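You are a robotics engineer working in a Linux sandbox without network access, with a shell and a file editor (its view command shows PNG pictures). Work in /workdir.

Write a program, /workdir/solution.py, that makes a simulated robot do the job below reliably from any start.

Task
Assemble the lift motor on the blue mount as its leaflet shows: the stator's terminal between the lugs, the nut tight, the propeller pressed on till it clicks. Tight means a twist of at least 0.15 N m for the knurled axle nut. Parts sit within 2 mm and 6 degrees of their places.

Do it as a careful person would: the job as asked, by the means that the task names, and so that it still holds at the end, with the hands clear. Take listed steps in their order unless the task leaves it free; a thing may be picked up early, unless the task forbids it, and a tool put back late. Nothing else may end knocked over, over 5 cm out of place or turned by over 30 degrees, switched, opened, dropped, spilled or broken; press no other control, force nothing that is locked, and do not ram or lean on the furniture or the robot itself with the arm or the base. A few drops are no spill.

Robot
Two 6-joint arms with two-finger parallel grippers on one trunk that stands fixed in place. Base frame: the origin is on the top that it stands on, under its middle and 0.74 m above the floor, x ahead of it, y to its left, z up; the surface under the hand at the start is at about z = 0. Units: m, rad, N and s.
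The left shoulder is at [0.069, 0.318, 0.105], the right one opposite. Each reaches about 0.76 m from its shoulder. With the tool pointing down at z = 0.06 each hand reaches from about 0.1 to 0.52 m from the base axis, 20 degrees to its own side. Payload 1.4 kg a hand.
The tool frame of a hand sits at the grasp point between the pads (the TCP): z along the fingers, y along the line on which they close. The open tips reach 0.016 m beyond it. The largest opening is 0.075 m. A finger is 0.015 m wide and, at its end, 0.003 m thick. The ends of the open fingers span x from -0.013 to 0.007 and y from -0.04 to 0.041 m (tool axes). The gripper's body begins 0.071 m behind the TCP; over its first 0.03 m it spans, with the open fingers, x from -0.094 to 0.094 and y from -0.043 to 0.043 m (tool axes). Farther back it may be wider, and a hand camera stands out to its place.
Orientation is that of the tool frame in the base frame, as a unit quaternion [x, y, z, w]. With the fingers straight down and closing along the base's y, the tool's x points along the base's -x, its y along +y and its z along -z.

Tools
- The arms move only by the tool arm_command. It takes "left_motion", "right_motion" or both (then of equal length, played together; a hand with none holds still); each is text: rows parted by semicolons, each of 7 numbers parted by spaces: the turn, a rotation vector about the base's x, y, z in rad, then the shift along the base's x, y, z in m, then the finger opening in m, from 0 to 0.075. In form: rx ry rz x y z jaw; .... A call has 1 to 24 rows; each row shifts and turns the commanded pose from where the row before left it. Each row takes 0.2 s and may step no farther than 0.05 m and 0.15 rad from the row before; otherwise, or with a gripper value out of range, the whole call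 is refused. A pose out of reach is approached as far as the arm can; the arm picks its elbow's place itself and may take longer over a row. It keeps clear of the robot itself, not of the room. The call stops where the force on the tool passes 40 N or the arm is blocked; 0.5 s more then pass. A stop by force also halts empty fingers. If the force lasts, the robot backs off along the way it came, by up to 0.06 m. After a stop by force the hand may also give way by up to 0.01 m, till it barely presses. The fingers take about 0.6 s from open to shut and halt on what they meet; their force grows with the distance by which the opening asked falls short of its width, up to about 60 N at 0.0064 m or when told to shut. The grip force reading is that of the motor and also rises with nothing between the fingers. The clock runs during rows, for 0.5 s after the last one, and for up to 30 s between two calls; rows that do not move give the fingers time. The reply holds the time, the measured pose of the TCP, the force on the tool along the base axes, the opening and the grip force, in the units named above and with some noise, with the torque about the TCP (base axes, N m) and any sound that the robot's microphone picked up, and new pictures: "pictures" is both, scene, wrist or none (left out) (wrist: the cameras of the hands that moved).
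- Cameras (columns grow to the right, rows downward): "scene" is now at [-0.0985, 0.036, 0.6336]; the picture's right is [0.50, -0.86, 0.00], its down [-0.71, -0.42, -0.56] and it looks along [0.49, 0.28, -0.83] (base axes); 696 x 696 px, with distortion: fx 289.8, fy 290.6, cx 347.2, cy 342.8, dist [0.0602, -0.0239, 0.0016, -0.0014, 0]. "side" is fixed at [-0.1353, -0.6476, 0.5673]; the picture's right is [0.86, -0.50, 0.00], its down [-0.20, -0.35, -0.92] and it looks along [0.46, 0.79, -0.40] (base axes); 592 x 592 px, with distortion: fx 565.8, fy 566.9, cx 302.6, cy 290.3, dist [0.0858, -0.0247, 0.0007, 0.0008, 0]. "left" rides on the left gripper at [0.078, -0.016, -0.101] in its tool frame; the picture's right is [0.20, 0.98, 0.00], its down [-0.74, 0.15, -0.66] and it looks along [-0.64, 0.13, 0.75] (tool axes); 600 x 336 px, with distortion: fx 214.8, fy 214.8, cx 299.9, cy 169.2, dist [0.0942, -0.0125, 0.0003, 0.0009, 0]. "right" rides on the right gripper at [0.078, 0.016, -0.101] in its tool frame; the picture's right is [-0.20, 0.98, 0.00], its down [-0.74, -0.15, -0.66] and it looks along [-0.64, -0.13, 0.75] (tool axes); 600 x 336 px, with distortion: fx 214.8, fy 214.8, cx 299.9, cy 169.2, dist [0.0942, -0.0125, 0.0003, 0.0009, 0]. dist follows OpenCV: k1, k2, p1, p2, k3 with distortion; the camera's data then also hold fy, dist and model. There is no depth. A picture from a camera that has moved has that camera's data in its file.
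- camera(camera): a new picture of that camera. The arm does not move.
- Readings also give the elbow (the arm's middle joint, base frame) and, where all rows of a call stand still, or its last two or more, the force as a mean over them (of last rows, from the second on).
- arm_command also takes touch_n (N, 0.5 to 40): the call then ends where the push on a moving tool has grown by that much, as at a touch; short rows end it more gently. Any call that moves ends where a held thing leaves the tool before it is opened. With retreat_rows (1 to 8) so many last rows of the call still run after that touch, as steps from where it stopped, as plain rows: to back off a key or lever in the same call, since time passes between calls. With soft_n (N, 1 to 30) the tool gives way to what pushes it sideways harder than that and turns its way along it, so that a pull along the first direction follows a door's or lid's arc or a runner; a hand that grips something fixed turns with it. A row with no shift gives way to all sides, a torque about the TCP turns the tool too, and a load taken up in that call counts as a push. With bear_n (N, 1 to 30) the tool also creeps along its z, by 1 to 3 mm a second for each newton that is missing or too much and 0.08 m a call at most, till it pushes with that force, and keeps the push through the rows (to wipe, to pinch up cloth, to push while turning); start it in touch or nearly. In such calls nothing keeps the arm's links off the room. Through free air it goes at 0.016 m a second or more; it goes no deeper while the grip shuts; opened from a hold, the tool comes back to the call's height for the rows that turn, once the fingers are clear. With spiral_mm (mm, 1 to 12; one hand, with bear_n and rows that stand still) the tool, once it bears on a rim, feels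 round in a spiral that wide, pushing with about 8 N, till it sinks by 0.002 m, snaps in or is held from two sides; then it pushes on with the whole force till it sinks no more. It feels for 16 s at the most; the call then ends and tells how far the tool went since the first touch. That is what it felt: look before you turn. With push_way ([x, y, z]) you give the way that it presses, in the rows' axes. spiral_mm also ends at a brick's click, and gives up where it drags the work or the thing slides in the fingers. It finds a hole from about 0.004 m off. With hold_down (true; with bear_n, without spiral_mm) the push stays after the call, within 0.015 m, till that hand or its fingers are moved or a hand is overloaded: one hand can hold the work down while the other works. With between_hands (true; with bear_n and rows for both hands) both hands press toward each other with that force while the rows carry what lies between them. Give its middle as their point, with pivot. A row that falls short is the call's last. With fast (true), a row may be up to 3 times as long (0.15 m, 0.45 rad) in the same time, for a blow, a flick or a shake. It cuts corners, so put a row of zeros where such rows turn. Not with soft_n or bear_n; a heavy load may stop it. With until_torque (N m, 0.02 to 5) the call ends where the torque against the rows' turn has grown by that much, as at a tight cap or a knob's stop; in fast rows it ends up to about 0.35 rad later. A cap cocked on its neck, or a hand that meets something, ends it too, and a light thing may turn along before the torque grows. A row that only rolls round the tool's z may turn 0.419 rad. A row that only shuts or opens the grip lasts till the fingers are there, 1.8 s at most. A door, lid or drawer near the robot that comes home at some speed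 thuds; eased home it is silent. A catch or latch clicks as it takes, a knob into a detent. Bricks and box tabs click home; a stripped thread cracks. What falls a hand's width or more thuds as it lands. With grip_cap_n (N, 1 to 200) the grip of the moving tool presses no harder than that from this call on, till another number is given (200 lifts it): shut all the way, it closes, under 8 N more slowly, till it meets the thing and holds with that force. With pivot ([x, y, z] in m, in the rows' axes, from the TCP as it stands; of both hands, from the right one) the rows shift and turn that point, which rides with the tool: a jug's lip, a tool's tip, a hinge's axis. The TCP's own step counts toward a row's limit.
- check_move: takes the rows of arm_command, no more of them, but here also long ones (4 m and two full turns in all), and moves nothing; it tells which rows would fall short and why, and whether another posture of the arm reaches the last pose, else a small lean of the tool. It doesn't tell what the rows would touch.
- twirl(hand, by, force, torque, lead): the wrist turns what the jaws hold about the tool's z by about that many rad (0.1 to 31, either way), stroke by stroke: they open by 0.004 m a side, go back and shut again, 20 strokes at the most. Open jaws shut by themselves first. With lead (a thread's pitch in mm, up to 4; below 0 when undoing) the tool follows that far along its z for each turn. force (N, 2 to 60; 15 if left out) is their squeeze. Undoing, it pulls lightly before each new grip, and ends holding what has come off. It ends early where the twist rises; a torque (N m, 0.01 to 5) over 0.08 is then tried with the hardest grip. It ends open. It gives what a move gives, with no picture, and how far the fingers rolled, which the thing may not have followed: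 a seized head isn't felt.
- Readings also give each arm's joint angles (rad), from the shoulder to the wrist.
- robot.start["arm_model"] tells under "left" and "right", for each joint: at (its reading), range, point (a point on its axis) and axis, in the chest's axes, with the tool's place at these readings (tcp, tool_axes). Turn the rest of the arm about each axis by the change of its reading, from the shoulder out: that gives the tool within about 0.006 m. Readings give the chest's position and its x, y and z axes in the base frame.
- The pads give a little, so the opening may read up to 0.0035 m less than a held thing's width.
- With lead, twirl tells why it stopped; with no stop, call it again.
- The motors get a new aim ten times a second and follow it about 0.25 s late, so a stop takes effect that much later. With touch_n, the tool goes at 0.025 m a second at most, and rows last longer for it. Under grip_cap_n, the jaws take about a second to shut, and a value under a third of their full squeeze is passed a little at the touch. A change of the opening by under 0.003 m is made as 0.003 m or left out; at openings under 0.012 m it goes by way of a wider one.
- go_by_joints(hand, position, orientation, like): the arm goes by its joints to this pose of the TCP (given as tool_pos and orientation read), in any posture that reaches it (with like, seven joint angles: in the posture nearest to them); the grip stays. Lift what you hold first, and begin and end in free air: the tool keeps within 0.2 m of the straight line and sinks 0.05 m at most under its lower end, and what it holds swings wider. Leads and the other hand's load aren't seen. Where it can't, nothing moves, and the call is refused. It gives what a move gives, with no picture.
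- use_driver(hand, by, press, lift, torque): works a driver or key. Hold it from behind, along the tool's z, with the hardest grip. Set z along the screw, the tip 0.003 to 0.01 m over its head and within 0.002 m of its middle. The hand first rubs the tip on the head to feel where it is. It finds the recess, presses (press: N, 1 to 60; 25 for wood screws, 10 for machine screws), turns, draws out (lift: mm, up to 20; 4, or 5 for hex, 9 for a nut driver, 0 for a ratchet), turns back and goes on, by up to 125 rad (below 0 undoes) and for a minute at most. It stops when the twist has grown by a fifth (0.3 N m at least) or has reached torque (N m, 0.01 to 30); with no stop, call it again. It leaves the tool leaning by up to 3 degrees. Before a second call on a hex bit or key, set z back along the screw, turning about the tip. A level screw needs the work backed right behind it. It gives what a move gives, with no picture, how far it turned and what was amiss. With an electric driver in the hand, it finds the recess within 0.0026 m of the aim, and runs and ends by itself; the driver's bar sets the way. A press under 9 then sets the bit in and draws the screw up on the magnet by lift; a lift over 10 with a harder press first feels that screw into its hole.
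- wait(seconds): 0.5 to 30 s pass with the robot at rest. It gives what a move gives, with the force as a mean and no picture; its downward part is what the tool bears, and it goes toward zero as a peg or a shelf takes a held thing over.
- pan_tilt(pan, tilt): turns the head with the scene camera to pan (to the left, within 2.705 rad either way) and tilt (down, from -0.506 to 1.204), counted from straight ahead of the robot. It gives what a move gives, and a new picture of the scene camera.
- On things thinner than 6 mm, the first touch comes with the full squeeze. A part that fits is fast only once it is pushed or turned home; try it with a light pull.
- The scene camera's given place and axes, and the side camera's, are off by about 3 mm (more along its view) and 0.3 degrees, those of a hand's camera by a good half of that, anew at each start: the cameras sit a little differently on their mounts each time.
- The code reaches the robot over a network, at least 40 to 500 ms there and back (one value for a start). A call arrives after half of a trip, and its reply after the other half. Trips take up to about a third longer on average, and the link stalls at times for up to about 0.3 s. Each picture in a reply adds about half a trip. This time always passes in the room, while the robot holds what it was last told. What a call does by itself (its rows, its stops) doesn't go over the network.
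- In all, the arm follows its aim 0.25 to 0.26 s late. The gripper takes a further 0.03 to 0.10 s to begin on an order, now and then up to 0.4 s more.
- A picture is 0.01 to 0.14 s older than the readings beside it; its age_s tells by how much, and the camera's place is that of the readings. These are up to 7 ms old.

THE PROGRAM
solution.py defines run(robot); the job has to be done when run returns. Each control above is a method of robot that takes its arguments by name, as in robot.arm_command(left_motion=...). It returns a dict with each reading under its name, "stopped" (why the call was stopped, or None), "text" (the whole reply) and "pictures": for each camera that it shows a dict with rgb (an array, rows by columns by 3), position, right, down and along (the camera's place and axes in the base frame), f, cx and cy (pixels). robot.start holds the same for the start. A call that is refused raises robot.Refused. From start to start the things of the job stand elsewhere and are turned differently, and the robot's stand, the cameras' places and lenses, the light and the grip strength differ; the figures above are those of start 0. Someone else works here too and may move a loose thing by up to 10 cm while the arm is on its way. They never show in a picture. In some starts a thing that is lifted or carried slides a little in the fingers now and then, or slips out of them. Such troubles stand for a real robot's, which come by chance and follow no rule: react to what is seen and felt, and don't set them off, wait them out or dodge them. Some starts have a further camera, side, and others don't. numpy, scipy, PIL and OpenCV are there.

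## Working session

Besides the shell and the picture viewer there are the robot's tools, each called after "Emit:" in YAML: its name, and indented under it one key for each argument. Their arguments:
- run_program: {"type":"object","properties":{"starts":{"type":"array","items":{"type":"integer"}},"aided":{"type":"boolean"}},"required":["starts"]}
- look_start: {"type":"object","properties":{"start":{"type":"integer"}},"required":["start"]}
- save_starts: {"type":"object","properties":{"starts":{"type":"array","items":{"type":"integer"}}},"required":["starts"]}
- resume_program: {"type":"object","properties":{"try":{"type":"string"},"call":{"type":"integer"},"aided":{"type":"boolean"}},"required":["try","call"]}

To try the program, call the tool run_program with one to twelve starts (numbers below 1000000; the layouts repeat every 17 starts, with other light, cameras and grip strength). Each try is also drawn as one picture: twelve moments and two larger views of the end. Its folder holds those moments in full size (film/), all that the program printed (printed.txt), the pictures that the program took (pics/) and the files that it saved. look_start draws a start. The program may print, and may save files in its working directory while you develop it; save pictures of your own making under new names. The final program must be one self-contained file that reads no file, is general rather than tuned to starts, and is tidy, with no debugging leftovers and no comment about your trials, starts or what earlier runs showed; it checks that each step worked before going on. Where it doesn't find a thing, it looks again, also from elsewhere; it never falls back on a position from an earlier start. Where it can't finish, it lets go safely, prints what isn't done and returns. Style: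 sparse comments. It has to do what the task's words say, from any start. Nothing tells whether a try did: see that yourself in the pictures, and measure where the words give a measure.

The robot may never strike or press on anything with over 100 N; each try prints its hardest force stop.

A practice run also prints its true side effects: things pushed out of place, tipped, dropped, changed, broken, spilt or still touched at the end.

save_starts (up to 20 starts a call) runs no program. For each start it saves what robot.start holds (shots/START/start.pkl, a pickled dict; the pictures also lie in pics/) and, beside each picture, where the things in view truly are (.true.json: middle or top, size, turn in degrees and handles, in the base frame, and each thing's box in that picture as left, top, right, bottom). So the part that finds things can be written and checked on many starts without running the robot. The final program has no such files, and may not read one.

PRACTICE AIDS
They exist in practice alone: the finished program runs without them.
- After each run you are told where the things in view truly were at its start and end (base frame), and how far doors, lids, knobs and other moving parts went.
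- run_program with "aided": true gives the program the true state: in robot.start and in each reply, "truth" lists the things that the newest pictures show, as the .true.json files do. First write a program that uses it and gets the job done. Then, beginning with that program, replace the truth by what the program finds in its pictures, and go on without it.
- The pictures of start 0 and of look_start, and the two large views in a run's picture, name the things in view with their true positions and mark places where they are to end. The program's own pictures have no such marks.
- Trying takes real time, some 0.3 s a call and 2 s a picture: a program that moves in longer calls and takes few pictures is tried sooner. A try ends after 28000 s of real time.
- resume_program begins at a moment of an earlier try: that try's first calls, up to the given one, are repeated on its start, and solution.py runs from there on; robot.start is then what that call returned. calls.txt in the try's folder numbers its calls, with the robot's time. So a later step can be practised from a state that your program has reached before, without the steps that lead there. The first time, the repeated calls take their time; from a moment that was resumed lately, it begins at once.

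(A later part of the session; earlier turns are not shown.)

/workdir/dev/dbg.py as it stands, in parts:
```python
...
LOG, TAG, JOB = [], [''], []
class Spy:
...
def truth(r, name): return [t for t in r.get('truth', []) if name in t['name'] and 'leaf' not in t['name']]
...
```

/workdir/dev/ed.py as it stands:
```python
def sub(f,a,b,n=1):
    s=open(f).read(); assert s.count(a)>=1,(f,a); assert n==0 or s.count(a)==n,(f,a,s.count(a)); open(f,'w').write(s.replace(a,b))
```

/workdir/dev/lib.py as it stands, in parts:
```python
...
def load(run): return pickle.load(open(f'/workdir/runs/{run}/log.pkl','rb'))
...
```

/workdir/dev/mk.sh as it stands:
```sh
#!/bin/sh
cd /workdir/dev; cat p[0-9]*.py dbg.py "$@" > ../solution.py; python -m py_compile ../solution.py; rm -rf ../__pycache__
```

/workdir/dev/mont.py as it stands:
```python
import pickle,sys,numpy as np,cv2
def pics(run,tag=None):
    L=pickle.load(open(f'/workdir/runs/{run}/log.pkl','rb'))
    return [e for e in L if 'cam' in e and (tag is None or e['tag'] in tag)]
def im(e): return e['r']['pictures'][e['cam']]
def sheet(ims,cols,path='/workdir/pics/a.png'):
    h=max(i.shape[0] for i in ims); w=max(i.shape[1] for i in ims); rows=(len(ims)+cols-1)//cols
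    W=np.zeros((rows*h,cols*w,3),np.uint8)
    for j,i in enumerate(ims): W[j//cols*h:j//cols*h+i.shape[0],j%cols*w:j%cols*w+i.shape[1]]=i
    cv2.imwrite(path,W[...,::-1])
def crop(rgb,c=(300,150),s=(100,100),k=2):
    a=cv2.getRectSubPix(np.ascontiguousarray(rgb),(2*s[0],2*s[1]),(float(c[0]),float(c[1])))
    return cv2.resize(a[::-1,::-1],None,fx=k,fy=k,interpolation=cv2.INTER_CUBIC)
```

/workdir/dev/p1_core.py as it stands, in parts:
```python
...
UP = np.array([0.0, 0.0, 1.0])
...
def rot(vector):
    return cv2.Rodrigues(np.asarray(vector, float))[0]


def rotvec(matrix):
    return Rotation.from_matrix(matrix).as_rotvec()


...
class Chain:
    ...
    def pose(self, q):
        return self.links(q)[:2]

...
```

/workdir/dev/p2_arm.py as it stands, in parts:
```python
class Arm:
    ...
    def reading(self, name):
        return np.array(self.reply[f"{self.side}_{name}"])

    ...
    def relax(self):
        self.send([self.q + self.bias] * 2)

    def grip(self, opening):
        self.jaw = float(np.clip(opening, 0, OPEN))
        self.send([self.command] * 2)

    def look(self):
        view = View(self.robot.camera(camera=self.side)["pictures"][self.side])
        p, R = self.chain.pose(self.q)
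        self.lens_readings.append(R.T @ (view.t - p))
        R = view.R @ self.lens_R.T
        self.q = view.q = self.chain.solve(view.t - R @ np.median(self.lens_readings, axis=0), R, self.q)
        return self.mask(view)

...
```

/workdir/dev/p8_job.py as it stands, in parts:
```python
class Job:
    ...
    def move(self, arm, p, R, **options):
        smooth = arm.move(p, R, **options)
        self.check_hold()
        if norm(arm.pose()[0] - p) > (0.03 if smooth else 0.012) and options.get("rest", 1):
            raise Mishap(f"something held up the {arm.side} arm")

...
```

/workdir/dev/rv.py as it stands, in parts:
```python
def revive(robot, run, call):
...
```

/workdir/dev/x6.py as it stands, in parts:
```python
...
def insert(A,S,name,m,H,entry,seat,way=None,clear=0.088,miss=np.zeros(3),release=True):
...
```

```bash
cat > /tmp/k8.py <<'E'
import sys,glob; sys.path.insert(0,'/workdir/dev')
from lib import *
# true turning of the nut in each stroke
for d in sorted(sum([glob.glob('/workdir/runs/'+p+'*/log.pkl') for p in sys.argv[1:]],[])):
    run=d.split('/')[-2]; L=load(run); Y=[]; n=0; stops=[]
    for i,e in enumerate(L):
        if 'until_torque' in e.get('kw',{}):
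            if not L[i-1].get('kw',{}).get('until_torque'): n+=1
            if e['r']['stopped']: stops.append((n,e['r']['text'].split('\n')[0][-60:] if 0 else ''))
        if e.get('cam'):
            T=[t for t in e['r'].get('truth',[]) or [] if 'knurled' in t['name']]
            if T and e['done']>=5: 
                if not Y or Y[-1][0]!=n: Y.append([n,0,0])
                Y[-1][1:]=T[0]['yaw'],T[0]['foot_top_z']
    if len(Y)<3: continue
    dy=[-((b[1]-a[1]+200)%360-200) for a,b in zip(Y,Y[1:])]
    print(run,'n',n,'total %d'%sum(dy),'first',[int(v) for v in dy[:2]],'last',[int(v) for v in dy[-4:]],'z',Y[0][2],Y[-1][2],'stops',[s[0] for s in stops])
E
cd /workdir; python /tmp/k8.py 033 034
```

```text
033_start112 n 19 total 2159 first [124, 125] last [127, 125, 37, 0] z [0.067, 0.086] [0.06, 0.079] stops [4, 18, 19]
033_start113 n 18 total 2160 first [134, 135] last [134, 135, 47, 0] z [0.067, 0.086] [0.06, 0.079] stops [17, 18]
033_start114 n 19 total 2153 first [126, 128] last [131, 128, 8, 2] z [0.067, 0.086] [0.06, 0.079] stops [18, 19]
033_start115 n 20 total 2151 first [129, 127] last [6, 124, 2, 8] z [0.067, 0.086] [0.06, 0.079] stops [17, 19, 20]
033_start116 n 18 total 2160 first [124, 116] last [135, 135, 19, 12] z [0.067, 0.086] [0.06, 0.079] stops [17, 18]
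033_start117 n 19 total 2160 first [124, 117] last [129, 124, 1, 4] z [0.067, 0.086] [0.06, 0.079] stops [18, 19]
033_start118 n 19 total 2154 first [125, 119] last [128, 127, 34, 1] z [0.067, 0.086] [0.06, 0.079] stops [18, 19]
033_start119 n 19 total 2153 first [120, 132] last [133, 127, 17, 3] z [0.067, 0.086] [0.06, 0.079] stops [18, 19]
033_start120 n 19 total 2160 first [125, 117] last [128, 126, 1, 0] z [0.067, 0.086] [0.06, 0.079] stops [18, 19]
033_start121 n 18 total 2160 first [125, 118] last [135, 134, 119, 0] z [0.067, 0.086] [0.06, 0.079] stops [17, 18]
033_start122 n 19 total 2160 first [125, 133] last [127, 115, 0, 0] z [0.067, 0.086] [0.06, 0.079] stops [18, 19]
033_start123 n 18 total 2156 first [126, 116] last [122, 121, 114, 2] z [0.067, 0.086] [0.06, 0.079] stops [17, 18]
034_start124 n 18 total 2160 first [126, 116] last [134, 136, 73, 0] z [0.067, 0.086] [0.06, 0.079] stops [17, 18]
034_start125 n 19 total 2149 first [124, 125] last [126, 125, 9, 20] z [0.067, 0.086] [0.06, 0.079] stops [18, 19]
034_start126 n 19 total 2150 first [125, 120] last [128, 132, 18, 0] z [0.067, 0.086] [0.06, 0.079] stops [18, 19]
034_start127 n 18 total 2160 first [123, 118] last [117, 134, 76, 0] z [0.067, 0.086] [0.06, 0.079] stops [13, 17, 18]
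034_start128 n 19 total 2152 first [127, 125] last [126, 124, 12, 5] z [0.067, 0.086] [0.06, 0.079] stops [18, 19]
034_start129 n 19 total 2160 first [120, 131] last [127, 125, 36, 0] z [0.067, 0.086] [0.06, 0.079] stops [18, 19]
034_start130 n 19 total 2153 first [126, 125] last [124, 123, 30, 6] z [0.067, 0.086] [0.06, 0.079] stops [18, 19]
034_start131 n 18 total 2160 first [128, 136] last [134, 135, 52, 0] z [0.067, 0.086] [0.06, 0.079] stops [17, 18]
034_start132 n 19 total 2159 first [121, 132] last [118, 132, 16, 0] z [0.067, 0.086] [0.06, 0.079] stops [18, 19]
034_start133 n 17 total 1906 first [124, 118] last [128, 127, 4, 13] z [0.067, 0.086] [0.06, 0.079] stops [16, 17]
034_start134 n 18 total 2192 first [122, 121] last [134, 136, 60, 0] z [0.067, 0.086] [0.06, 0.079] stops [17, 18]
034_start135 n 19 total 2156 first [128, 126] last [127, 126, 11, 11] z [0.067, 0.086] [0.06, 0.079] stops [18, 19]
```

```bash
cd /workdir; cat > /tmp/k9.py <<'E'
import sys,glob; sys.path.insert(0,'/workdir/dev')
from lib import *
for run in sys.argv[1:]:
    L=load(run); print(run); idx=[i for i,e in enumerate(L) if 'until_torque' in e.get('kw',{})]
    for i in idx[-7:]:
        e=L[i]; r=e['r']; s=e['side']; prev=[x['r'] for x in L[:i] if s+'_joint angles' in x['r']][-1]
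        dq=np.array(r[s+'_joint angles'])-prev[s+'_joint angles']
        print(i,len(e['kw'][s+'_motion'].split(';')),'dq',dq[[0,1,3,4,5,6]],'M0',prev[s+'_moment'],'M',r[s+'_moment'],'F',r[s+'_ft_force'],'t %.1f'%(r['clock']-prev['clock']),r['stopped'])
print(r['text'])
E
python /tmp/k9.py 034_start133 034_start125 033_start115 033_start121; cat dev/e10.py dev/e11.py dev/e12.py | head -80; cat runs/020_start23/printed.txt | tail -30
```

```text
034_start133
339 24 dq [ 0.087 -0.082  0.135 -0.065 -0.007 -0.859] M0 [0.26, 0.08, 0.08] M [0.13, 0.06, 0.06] F [3.5, -4.2, 2.3] t 5.6 None
340 9 dq [ 0.019 -0.054  0.09  -0.033 -0.005 -0.303] M0 [0.13, 0.06, 0.06] M [0.02, -0.03, 0.05] F [2.8, -4.2, 0.7] t 2.6 None
348 24 dq [ 0.082  0.075 -0.131  0.023  0.006 -0.845] M0 [0.0, 0.02, -0.01] M [-0.08, 0.07, 0.1] F [-5.2, 4.0, -0.4] t 7.3 None
349 24 dq [ 0.091 -0.035  0.063 -0.007  0.012 -0.845] M0 [-0.08, 0.07, 0.1] M [-0.3, -0.14, 0.09] F [2.7, -1.9, 1.0] t 5.6 None
350 9 dq [ 0.022 -0.066  0.108 -0.051  0.002 -0.305] M0 [-0.3, -0.14, 0.09] M [0.05, 0.17, 0.06] F [4.6, -4.1, 2.8] t 2.5 None
356 24 dq [ 0.007  0.025 -0.038  0.023 -0.006 -0.073] M0 [0.0, 0.01, -0.06] M [-0.33, -0.36, -0.06] F [0.4, 1.4, 0.7] t 1.5 stopped in row 4 (left hand): the torque grew by the amount asked; the commanded pose is now the measured one
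362 24 dq [ 0.016  0.045 -0.073  0.033 -0.002 -0.215] M0 [0.05, 0.02, -0.08] M [-0.4, -0.34, -0.08] F [-0.1, 1.7, 0.1] t 2.4 stopped in row 9 (left hand): the torque grew by the amount asked; the commanded pose is now the measured one
034_start125
352 24 dq [ 0.089 -0.075  0.115 -0.063 -0.002 -0.863] M0 [0.14, 0.09, 0.07] M [0.17, 0.47, 0.07] F [5.3, -4.8, 2.9] t 5.7 None
353 9 dq [ 0.022 -0.047  0.077 -0.032 -0.002 -0.295] M0 [0.17, 0.47, 0.07] M [0.1, 0.24, 0.04] F [4.3, -3.8, 2.3] t 2.7 None
363 24 dq [ 0.075  0.092 -0.15   0.049 -0.021 -0.864] M0 [-0.05, -0.01, -0.02] M [0.28, 0.16, 0.06] F [-2.0, 1.9, 0.8] t 8.6 None
364 24 dq [ 0.084 -0.049  0.075 -0.025 -0.017 -0.872] M0 [0.28, 0.16, 0.06] M [-0.07, -0.1, 0.03] F [2.8, -2.5, -0.8] t 5.6 None
365 8 dq [ 0.017 -0.033  0.053 -0.01  -0.005 -0.264] M0 [-0.07, -0.1, 0.03] M [-0.3, -0.42, 0.08] F [2.0, -1.4, 0.5] t 2.5 None
373 24 dq [ 0.012  0.028 -0.042  0.018 -0.004 -0.147] M0 [0.02, 0.06, -0.02] M [-0.21, -0.11, -0.07] F [0.6, 0.7, 0.7] t 2.4 stopped in row 6 (left hand): the torque grew by the amount asked; the commanded pose is now the measured one
379 24 dq [ 0.027  0.059 -0.093  0.038 -0.004 -0.326] M0 [0.08, 0.01, -0.04] M [0.06, -0.11, -0.02] F [-0.4, -0.9, 0.0] t 4.4 stopped in row 11 (left hand): the torque grew by the amount asked; the commanded pose is now the measured one
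033_start115
347 9 dq [ 0.023 -0.056  0.087 -0.037  0.    -0.297] M0 [0.04, -0.18, 0.06] M [0.01, -0.13, 0.07] F [3.1, -3.7, 1.9] t 2.5 None
359 24 dq [ 0.009  0.024 -0.037  0.02  -0.001 -0.088] M0 [-0.07, 0.09, -0.01] M [-0.52, -0.16, -0.07] F [1.1, 0.2, 0.8] t 1.6 stopped in row 4 (left hand): the torque grew by the amount asked; the commanded pose is now the measured one
365 24 dq [ 0.075  0.122 -0.195  0.088 -0.006 -0.831] M0 [0.05, -0.03, -0.03] M [0.11, -0.07, 0.04] F [-4.9, 3.8, -0.1] t 8.5 None
366 24 dq [ 0.089 -0.045  0.068 -0.026 -0.001 -0.85 ] M0 [0.11, -0.07, 0.04] M [0.11, -0.02, 0.06] F [3.3, -4.5, 2.6] t 5.5 None
367 9 dq [ 0.023 -0.042  0.07  -0.025  0.001 -0.285] M0 [0.11, -0.02, 0.06] M [0.13, 0.01, 0.15] F [2.8, -5.4, 2.0] t 2.6 None
373 24 dq [ 0.004  0.019 -0.027  0.019 -0.005 -0.04 ] M0 [0.0, -0.01, -0.07] M [-0.42, -0.22, -0.17] F [2.1, -1.7, 3.1] t 1.5 stopped in row 4 (left hand): the torque grew by the amount asked; the commanded pose is now the measured one
379 24 dq [ 0.011  0.035 -0.052  0.028 -0.005 -0.13 ] M0 [0.07, -0.05, 0.02] M [-0.02, -0.02, -0.01] F [0.5, 0.1, 0.5] t 2.4 stopped in row 6 (left hand): the torque grew by the amount asked; the commanded pose is now the measured one
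033_start121
334 24 dq [ 0.115  0.08  -0.091  0.006  0.003 -0.799] M0 [0.02, -0.04, 0.0] M [0.14, 0.22, 0.04] F [-2.0, -1.1, -1.3] t 6.3 None
335 24 dq [ 0.138 -0.044  0.049 -0.013  0.002 -0.812] M0 [0.14, 0.22, 0.04] M [0.13, -0.06, 0.06] F [3.3, -0.7, 1.0] t 5.5 None
336 9 dq [ 0.033 -0.034  0.039  0.     0.    -0.279] M0 [0.13, -0.06, 0.06] M [0.18, -0.38, 0.07] F [0.3, -2.2, -0.3] t 2.5 None
342 24 dq [ 0.112  0.079 -0.088  0.002 -0.019 -0.808] M0 [-0.01, 0.04, -0.04] M [0.12, 0.17, 0.07] F [-2.5, -1.3, -0.1] t 5.6 None
343 24 dq [ 0.12  -0.037  0.039  0.001 -0.023 -0.801] M0 [0.12, 0.17, 0.07] M [0.3, 0.11, 0.32] F [4.5, -2.7, 0.2] t 7.4 None
344 9 dq [ 0.011 -0.012  0.014 -0.001 -0.007 -0.1  ] M0 [0.3, 0.11, 0.32] M [-0.02, -0.01, 0.02] F [0.4, -0.2, -0.1] t 1.8 stopped in row 6 (left hand): the torque grew by the amount asked; the commanded pose is now the measured one
352 24 dq [ 0.038  0.047 -0.054  0.007  0.007 -0.295] M0 [0.05, -0.06, -0.04] M [-0.12, -0.16, 0.0] F [-1.0, 1.2, 0.0] t 3.4 stopped in row 11 (left hand): the torque grew by the amount asked; the commanded pose is now the measured one
clock: 568.9
left_tool_pos: [0.3199, 0.3012, 0.0838]
left_orientation: [-0.39, 0.92, 0.004, -0.029]
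left_ft_force: [-1.0, 1.2, 0.0]
left_moment: [-0.12, -0.16, 0.0]
left_finger_gap: 0.023
left_grip_force: 54.1
left_joint angles: [-0.117, 0.145, 0.0, 1.845, 1.211, 1.564, 0.686]
left_elbow: [0.118, 0.307, 0.3659]
right_tool_pos: [0.3104, -0.3961, 0.1498]
right_orientation: [0.172, 0.984, -0.013, 0.041]
right_ft_force: [0.1, -0.6, 0.5]
right_moment: [-0.02, 0.03, 0.04]
right_finger_gap: 0.075
right_grip_force: 0.1
right_joint angles: [-0.358, 0.077, 0.0, 1.637, 1.342, 1.581, -0.012]
right_elbow: [0.0981, -0.3138, 0.368]
left joints allow a turn about the tool's z of: [2.967, -1.396]
chest position: [0.0001, 0.0001, 0.1048]
chest axes: [[1.0, 0.0, 0.0], [0.0, 1.0, 0.0], [0.0, 0.0, 1.0]]
head pan, tilt: [0.349, 0.965]
stopped in row 11 (left hand): the torque grew by the amount asked; the commanded pose is now the measured one
def run(robot):
  robot = Spy(robot)
  try:
    job = revive(robot, '017_start4', 71); arm = job.arm
    job.gauge(); arm.relax()
    r = robot.arm_command(right_motion='; '.join(['0 0 0 0 0 0 0'] * 4), bear_n=5, spiral_mm=5, push_way=[0, 0, -1])
    arm.read(r); arm.command = arm.q
    print([l for l in r['text'].split('\n') if not l.startswith('left')])
    job.gauge()
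  finally: dump(robot); print('\n'.join(OUT))
def run(robot):
    robot = Spy(robot); job = revive(robot, '019_start23', 370); arm = job.left
    def yaw():
        arm.look(); return [t['yaw'] for t in truth(LOG[-1]['r'], 'nut')], [t['yaw'] for t in truth(LOG[-1]['r'], 'rotor')]
    print('start', yaw(), arm.q[5])
    arm.grip(0); q = arm.q.copy(); print('gripped', yaw(), arm.q[5], arm.reading('moment')[2])
    for k in range(1, 9):
        arm.send([q - np.r_[0, 0, 0, 0, 0, 0.02 * k]] * 3)
        print(k, arm.reading('moment')[2], arm.reply.get('heard'), yaw(), round(arm.q[5], 3), round(q[5] - 0.02 * k, 3))
    arm.relax(); arm.grip(0.04); print('end', yaw())
def run(robot):
    robot = Spy(robot); job = revive(robot, '021_start19', 48); arm = job.left
    def see():
        arm.look(); print(arm.reading('tool_pos'), [(t['name'][:5], t['centre'], t['tilt'], t['foot_top_z']) for t in LOG[-1]['r']['truth'] if 'spacer' in t['name'] or 'parts board' in t['name'] or 'ball' in t['name'] and t['centre'][2] < 0.035])
    turns, point = np.arange(1, 25) / 6, arm.pose()[0]
    helix = flat(2 * np.pi * turns) * 0.002 + np.outer(turns / turns[-1], UP * 0.012)
    path = [arm.shifted(point, shift, [1, 3, 4]) for shift in helix]
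    for k in range(0, 24, 3): arm.follow(path[k:k + 3], rest=0, free=False); see()
    job.lift(); see()
start ([130.0], [148.0]) 0.8503754639208333
gripped ([130.0], [148.0]) 0.8499708199486022 -0.03
1 0.06 None ([130.0], [148.0]) 0.849 0.83
2 0.19 None ([130.0], [148.0]) 0.847 0.81
3 0.35 None ([130.0], [148.0]) 0.845 0.79
4 0.53 None ([130.0], [148.0]) 0.842 0.77
5 0.64 None ([130.0], [148.0]) 0.835 0.75
6 0.7 None ([130.0], [148.0]) 0.829 0.73
7 0.75 None ([130.0], [148.0]) 0.816 0.71
8 0.81 None ([130.0], [148.0]) 0.801 0.69
end ([130.0], [148.0])
```

```bash
cd /workdir/dev; cat rv.py; cat > e18.py <<'E'
def run(robot):
    robot = Spy(robot); job = revive(robot, RUN, CALL); arm = job.arm
    arm.jaw = 0
    def yaw():
        arm.look(); return [t['yaw'] for t in truth(LOG[-1]['r'], 'knurled')]
    print('start', yaw(), arm.q[5], arm.reading('moment'))
    for k in range(6):
        p, R = arm.pose()
        arm.move(p, rot(-0.06 * UP) @ R, twist=0.025, rest=3, free=False)
        print(k, 'turned %.3f' % rotvec(arm.pose()[1] @ R.T)[2], 'M', arm.reading('moment'), 'F', arm.reading('ft_force'), arm.reply.get('heard'), yaw())
    arm.relax(); arm.grip(0.04); print('end', yaw())
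E
(echo "RUN, CALL = '034_start125', 379"; cat rv.py e18.py) > /tmp/x.py; ./mk.sh /tmp/x.py; grep -n "^ *37[89] \|^ *380 " ../runs/034_start125/calls.txt | cut -c1-100
```

```text
def revive(robot, run, call):
    L = pickle.load(open(f'/workdir/runs/{run}/log.pkl', 'rb'))
    now = robot.start; robot.start = L[0]['r']
    job = Job(robot); JOB[:] = [job]; e = L[min(call + 1, len(L) - 1)]; st = e['state']
    pl = lambda p: p and Place(*p)
    for arm, a in zip(job.arms, st['arms']):
        last = [x for x in L[:call + 1] if 'left_joint angles' in x['r']][-1]['r']
        arm.read(now if 'left_joint angles' in now else last); arm.command = arm.q; arm.jaw = OPEN
        for k, v in a.items(): setattr(arm, k, v)
        for x in L[:call + 1]:
            if x.get('side') == arm.side:
                if not x['r']['stopped']: arm.command = x['cmd'][-1]
                arm.jaw = float(x['kw'][arm.side + '_motion'].split()[-1])
    job.mount = Mount(*e['mount']); job.done = STEPS[:e['done']]
    job.arm = job.left if st['arm'] == 'left' else job.right
    job.pegs, job.held, job.last_seen, job.heading = st['pegs'], pl(st['held']), pl(st['last_seen']), st['heading']
    job.felt = st.get('felt', False)
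    job.taken = st['taken'] and (pl(st['taken'][0]), st['taken'][1])
    return job
378:378 758.6 s arm_command
379:379 763.0 s arm_command
380:380 764.3 s arm_command
```

Emit:
resume_program:
  try: "034_start125"
  call: 379
  aided: true

```text
start 125: the program ran to its end; ended at 786 s after 16 calls; force stops 0; side effects: lift bell is still touched; picture: runs/035_start125/film.png
truly, at the start (base frame, m): ball bearing middle [0.307, -0.091, 0.022], turned 84.0 degrees; ball bearing middle [0.367, -0.098, 0.022], turned 84.0 degrees; brass bearing spacer middle [0.302, -0.146, 0.023], turned 84.0 degrees; copper-wound stator middle [0.376, -0.176, 0.019], turned -96.0 degrees; rotor bell middle [0.263, -0.204, 0.02], turned 118.0 degrees; knurled axle nut middle [0.472, -0.199, 0.018], turned 84.0 degrees; spinner propeller middle [0.337, 0.224, 0.02], turned -55.0 degrees; red motor arm middle [0.374, -0.37, 0.039], turned 90.0 degrees; white motor arm middle [0.43, -0.37, 0.039], turned 90.0 degrees; white motor arm middle [0.318, -0.37, 0.039], turned 90.0 degrees; arm board middle [0.397, -0.37, 0.009], turned -90.0 degrees; top plate middle [0.512, -0.37, 0.023], turned 0.0 degrees; red motor arm middle [0.262, -0.37, 0.039], turned 90.0 degrees; motor parts board middle [0.392, -0.146, 0.012], turned -96.0 degrees; lift motor leaflet middle [0.643, 0.025, 0.133], turned -89.0 degrees; quadcopter hub plate middle [0.375, -0.67, 0.024], turned -90.0 degrees
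truly, at the end (base frame, m): ball bearing middle [0.367, 0.05, 0.056], turned 70.0 degrees; ball bearing middle [0.367, 0.05, 0.039], turned 91.0 degrees; brass bearing spacer middle [0.367, 0.05, 0.047], turned 99.0 degrees; copper-wound stator middle [0.358, 0.05, 0.041], turned -90.0 degrees; rotor bell middle [0.367, 0.05, 0.051], turned 142.0 degrees; knurled axle nut middle [0.367, 0.05, 0.069], turned 134.0 degrees; spinner propeller middle [0.337, 0.224, 0.02], turned -55.0 degrees; white motor arm middle [0.318, -0.37, 0.039], turned 90.0 degrees; red motor arm middle [0.374, -0.37, 0.039], turned 90.0 degrees; red motor arm middle [0.262, -0.37, 0.039], turned 90.0 degrees; white motor arm middle [0.43, -0.37, 0.039], turned 90.0 degrees; arm board middle [0.397, -0.37, 0.009], turned -90.0 degrees; motor parts board middle [0.393, -0.146, 0.012], turned -96.0 degrees; top plate middle [0.512, -0.37, 0.023], turned 0.0 degrees; lift motor leaflet middle [0.643, 0.025, 0.133], turned -89.0 degrees; quadcopter hub plate middle [0.375, -0.67, 0.024], turned -90.0 degrees
start [136.0] 0.6790203366217462 [ 0.08 -0.08  0.  ]
0 turned -0.353 M [-0.12  0.01  0.41] F [-4.2  3.5  1.6] None [125.0]
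1 turned -0.325 M [-0.29 -0.06  0.68] F [-5.7  4.7  2. ] None [125.0]
2 turned -0.338 M [-0.16  0.25  0.57] F [ 3.4 -2.7  4.7] None [125.0]
3 turned -0.332 M [-0.01  0.05 -0.04] F [-0.2  0.6 -0.6] None [134.0]
4 turned -0.045 M [0.   0.   0.06] F [ 2.4 -2.6  1.1] None [134.0]
5 turned -0.040 M [0.04 0.01 0.04] F [ 5.1 -4.3  1. ] None [134.0]
end [134.0]
```

```bash
cd /workdir/dev; cat > /tmp/e.py <<'E'
import sys; sys.path.insert(0,'/workdir/dev')
from ed import sub
sub('rv.py',"if not x['r']['stopped']: arm.command = x['cmd'][-1]","arm.command = np.array(x['r'][arm.side + '_joint angles'])[arm.chain.used] if x['r']['stopped'] else x['cmd'][-1]")
E
python /tmp/e.py; (echo "RUN, CALL = '034_start125', 379"; cat rv.py e18.py) > /tmp/x.py; ./mk.sh /tmp/x.py
```

```text
(no output)
```

Emit:
resume_program:
  try: "034_start125"
  call: 379
  aided: true

```text
start 125: the program ran to its end; ended at 784 s after 16 calls; force stops 0; side effects: none; picture: runs/036_start125/film.png
truly, at the start (base frame, m): ball bearing middle [0.307, -0.091, 0.022], turned 84.0 degrees; ball bearing middle [0.367, -0.098, 0.022], turned 84.0 degrees; brass bearing spacer middle [0.302, -0.146, 0.023], turned 84.0 degrees; copper-wound stator middle [0.376, -0.176, 0.019], turned -96.0 degrees; rotor bell middle [0.263, -0.204, 0.02], turned 118.0 degrees; knurled axle nut middle [0.472, -0.199, 0.018], turned 84.0 degrees; spinner propeller middle [0.337, 0.224, 0.02], turned -55.0 degrees; red motor arm middle [0.374, -0.37, 0.039], turned 90.0 degrees; white motor arm middle [0.43, -0.37, 0.039], turned 90.0 degrees; white motor arm middle [0.318, -0.37, 0.039], turned 90.0 degrees; arm board middle [0.397, -0.37, 0.009], turned -90.0 degrees; top plate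 middle [0.512, -0.37, 0.023], turned 0.0 degrees; red motor arm middle [0.262, -0.37, 0.039], turned 90.0 degrees; motor parts board middle [0.392, -0.146, 0.012], turned -96.0 degrees; lift motor leaflet middle [0.643, 0.025, 0.133], turned -89.0 degrees; quadcopter hub plate middle [0.375, -0.67, 0.024], turned -90.0 degrees
truly, at the end (base frame, m): copper-wound stator middle [0.358, 0.05, 0.041], turned -90.0 degrees; rotor bell middle [0.367, 0.049, 0.051], turned 168.0 degrees; knurled axle nut middle [0.367, 0.05, 0.069], turned 129.0 degrees; spinner propeller middle [0.337, 0.224, 0.02], turned -55.0 degrees; white motor arm middle [0.318, -0.37, 0.039], turned 90.0 degrees; red motor arm middle [0.374, -0.37, 0.039], turned 90.0 degrees; red motor arm middle [0.262, -0.37, 0.039], turned 90.0 degrees; white motor arm middle [0.43, -0.37, 0.039], turned 90.0 degrees; arm board middle [0.397, -0.37, 0.009], turned -90.0 degrees; motor parts board middle [0.393, -0.146, 0.012], turned -96.0 degrees; top plate middle [0.512, -0.37, 0.023], turned 0.0 degrees; lift motor leaflet middle [0.643, 0.025, 0.133], turned -89.0 degrees; quadcopter hub plate middle [0.375, -0.67, 0.024], turned -90.0 degrees; quadcopter leaflet middle [0.646, -0.67, 0.133], turned -90.0 degrees
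start [136.0] 0.6790203366217462 [ 0.08 -0.08  0.  ]
0 turned -0.024 M [ 0.16 -0.17  0.28] F [-5.4  2.1  0.6] None [135.0]
1 turned -0.021 M [ 0.21 -0.03  0.28] F [-3.7  1.3  0.1] None [134.0]
2 turned -0.020 M [ 0.2  -0.04  0.31] F [-4.5  1.8  0.1] None [133.0]
3 turned -0.021 M [ 0.07 -0.26  0.31] F [-5.2  3.7 -0.1] None [131.0]
4 turned -0.018 M [ 0.1  -0.27  0.33] F [-6.2  3.3  0.1] None [130.0]
5 turned -0.021 M [ 0.09 -0.12  0.3 ] F [-5.2  2.9  1. ] None [129.0]
end [129.0]
```

```bash
cd /workdir/dev; sed -i 's/rot(-0.06 \* UP)/rot(-0.08 * UP)/; s/range(6)/range(14)/' e18.py; (echo "RUN, CALL = '034_start133', 362"; cat rv.py e18.py) > /tmp/x.py; ./mk.sh /tmp/x.py
```

```text
(no output)
```

Emit:
resume_program:
  try: "034_start133"
  call: 362
  aided: true

```text
start 133: the program ran to its end; ended at 677 s after 32 calls; force stops 0; side effects: none; picture: runs/037_start133/film.png
truly, at the start (base frame, m): ball bearing middle [0.182, -0.076, 0.022], turned 92.0 degrees; ball bearing middle [0.242, -0.074, 0.022], turned 92.0 degrees; brass bearing spacer middle [0.184, -0.131, 0.023], turned 92.0 degrees; copper-wound stator middle [0.262, -0.15, 0.019], turned -88.0 degrees; rotor bell middle [0.509, -0.137, 0.014], turned -65.0 degrees; knurled axle nut middle [0.348, -0.116, 0.018], turned 61.0 degrees; spinner propeller middle [0.322, 0.2, 0.02], turned 120.0 degrees; red motor arm middle [0.374, -0.37, 0.039], turned 90.0 degrees; white motor arm middle [0.43, -0.37, 0.039], turned 90.0 degrees; white motor arm middle [0.318, -0.37, 0.039], turned 90.0 degrees; arm board middle [0.397, -0.37, 0.009], turned -90.0 degrees; top plate middle [0.512, -0.37, 0.023], turned 0.0 degrees; red motor arm middle [0.262, -0.37, 0.039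], turned 90.0 degrees; motor parts board middle [0.273, -0.118, 0.012], turned -88.0 degrees; lift motor leaflet middle [0.647, 0.163, 0.133], turned -91.0 degrees; quadcopter hub plate middle [0.375, -0.67, 0.024], turned -90.0 degrees
truly, at the end (base frame, m): ball bearing middle [0.367, 0.05, 0.055], turned 78.0 degrees; ball bearing middle [0.367, 0.05, 0.038], turned 89.0 degrees; brass bearing spacer middle [0.367, 0.05, 0.047], turned 85.0 degrees; copper-wound stator middle [0.359, 0.05, 0.041], turned -91.0 degrees; rotor bell middle [0.367, 0.049, 0.051], turned -13.0 degrees; knurled axle nut middle [0.367, 0.05, 0.07], turned -73.0 degrees; spinner propeller middle [0.322, 0.2, 0.02], turned 120.0 degrees; white motor arm middle [0.318, -0.37, 0.039], turned 90.0 degrees; red motor arm middle [0.374, -0.37, 0.039], turned 90.0 degrees; red motor arm middle [0.262, -0.37, 0.039], turned 90.0 degrees; white motor arm middle [0.43, -0.37, 0.039], turned 90.0 degrees; arm board middle [0.397, -0.37, 0.009], turned -90.0 degrees; motor parts board middle [0.273, -0.118, 0.012], turned -88.0 degrees; top plate middle [0.512, -0.37, 0.023], turned 0.0 degrees; lift motor leaflet middle [0.647, 0.163, 0.133], turned -91.0 degrees; quadcopter hub plate middle [0.375, -0.67, 0.024], turned -90.0 degrees
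start [-34.0] 0.7532331997891574 [-0.37 -0.29 -0.06]
0 turned -0.055 M [-0.12 -0.11  0.05] F [-4.5  4.2 -0.3] None [-36.0]
1 turned -0.054 M [-0.04 -0.04  0.07] F [-4.   3.4  0. ] None [-40.0]
2 turned -0.051 M [-0.05 -0.02  0.06] F [-3.7  4.3 -0.1] None [-42.0]
3 turned -0.043 M [-0.04  0.03  0.08] F [-3.5  3.5  0.1] None [-45.0]
4 turned -0.045 M [0.4  0.22 0.06] F [ 2.4 -1.7  4.4] None [-48.0]
5 turned -0.045 M [-0.02  0.06  0.06] F [-4.4  4.2  0.1] None [-50.0]
6 turned -0.050 M [-0.04 -0.01  0.09] F [-3.3  3.2  0.3] None [-53.0]
7 turned -0.050 M [0.01 0.03 0.07] F [-3.6  2.7  0.3] None [-56.0]
8 turned -0.052 M [-0.02 -0.02  0.07] F [-4.   3.1 -0.2] None [-59.0]
9 turned -0.043 M [0.34 0.18 0.08] F [ 3.3 -1.6  4. ] None [-62.0]
10 turned -0.050 M [-0.01 -0.04  0.06] F [-3.8  4.4 -0.1] None [-65.0]
11 turned -0.047 M [-0.05  0.03  0.05] F [-4.   4.   0.4] None [-67.0]
12 turned -0.051 M [-0.23 -0.09  0.11] F [-5.3  4.8  0. ] None [-70.0]
13 turned -0.048 M [-0.14  0.    0.1 ] F [-4.5  4.3  0.1] None [-73.0]
end [-73.0]
```

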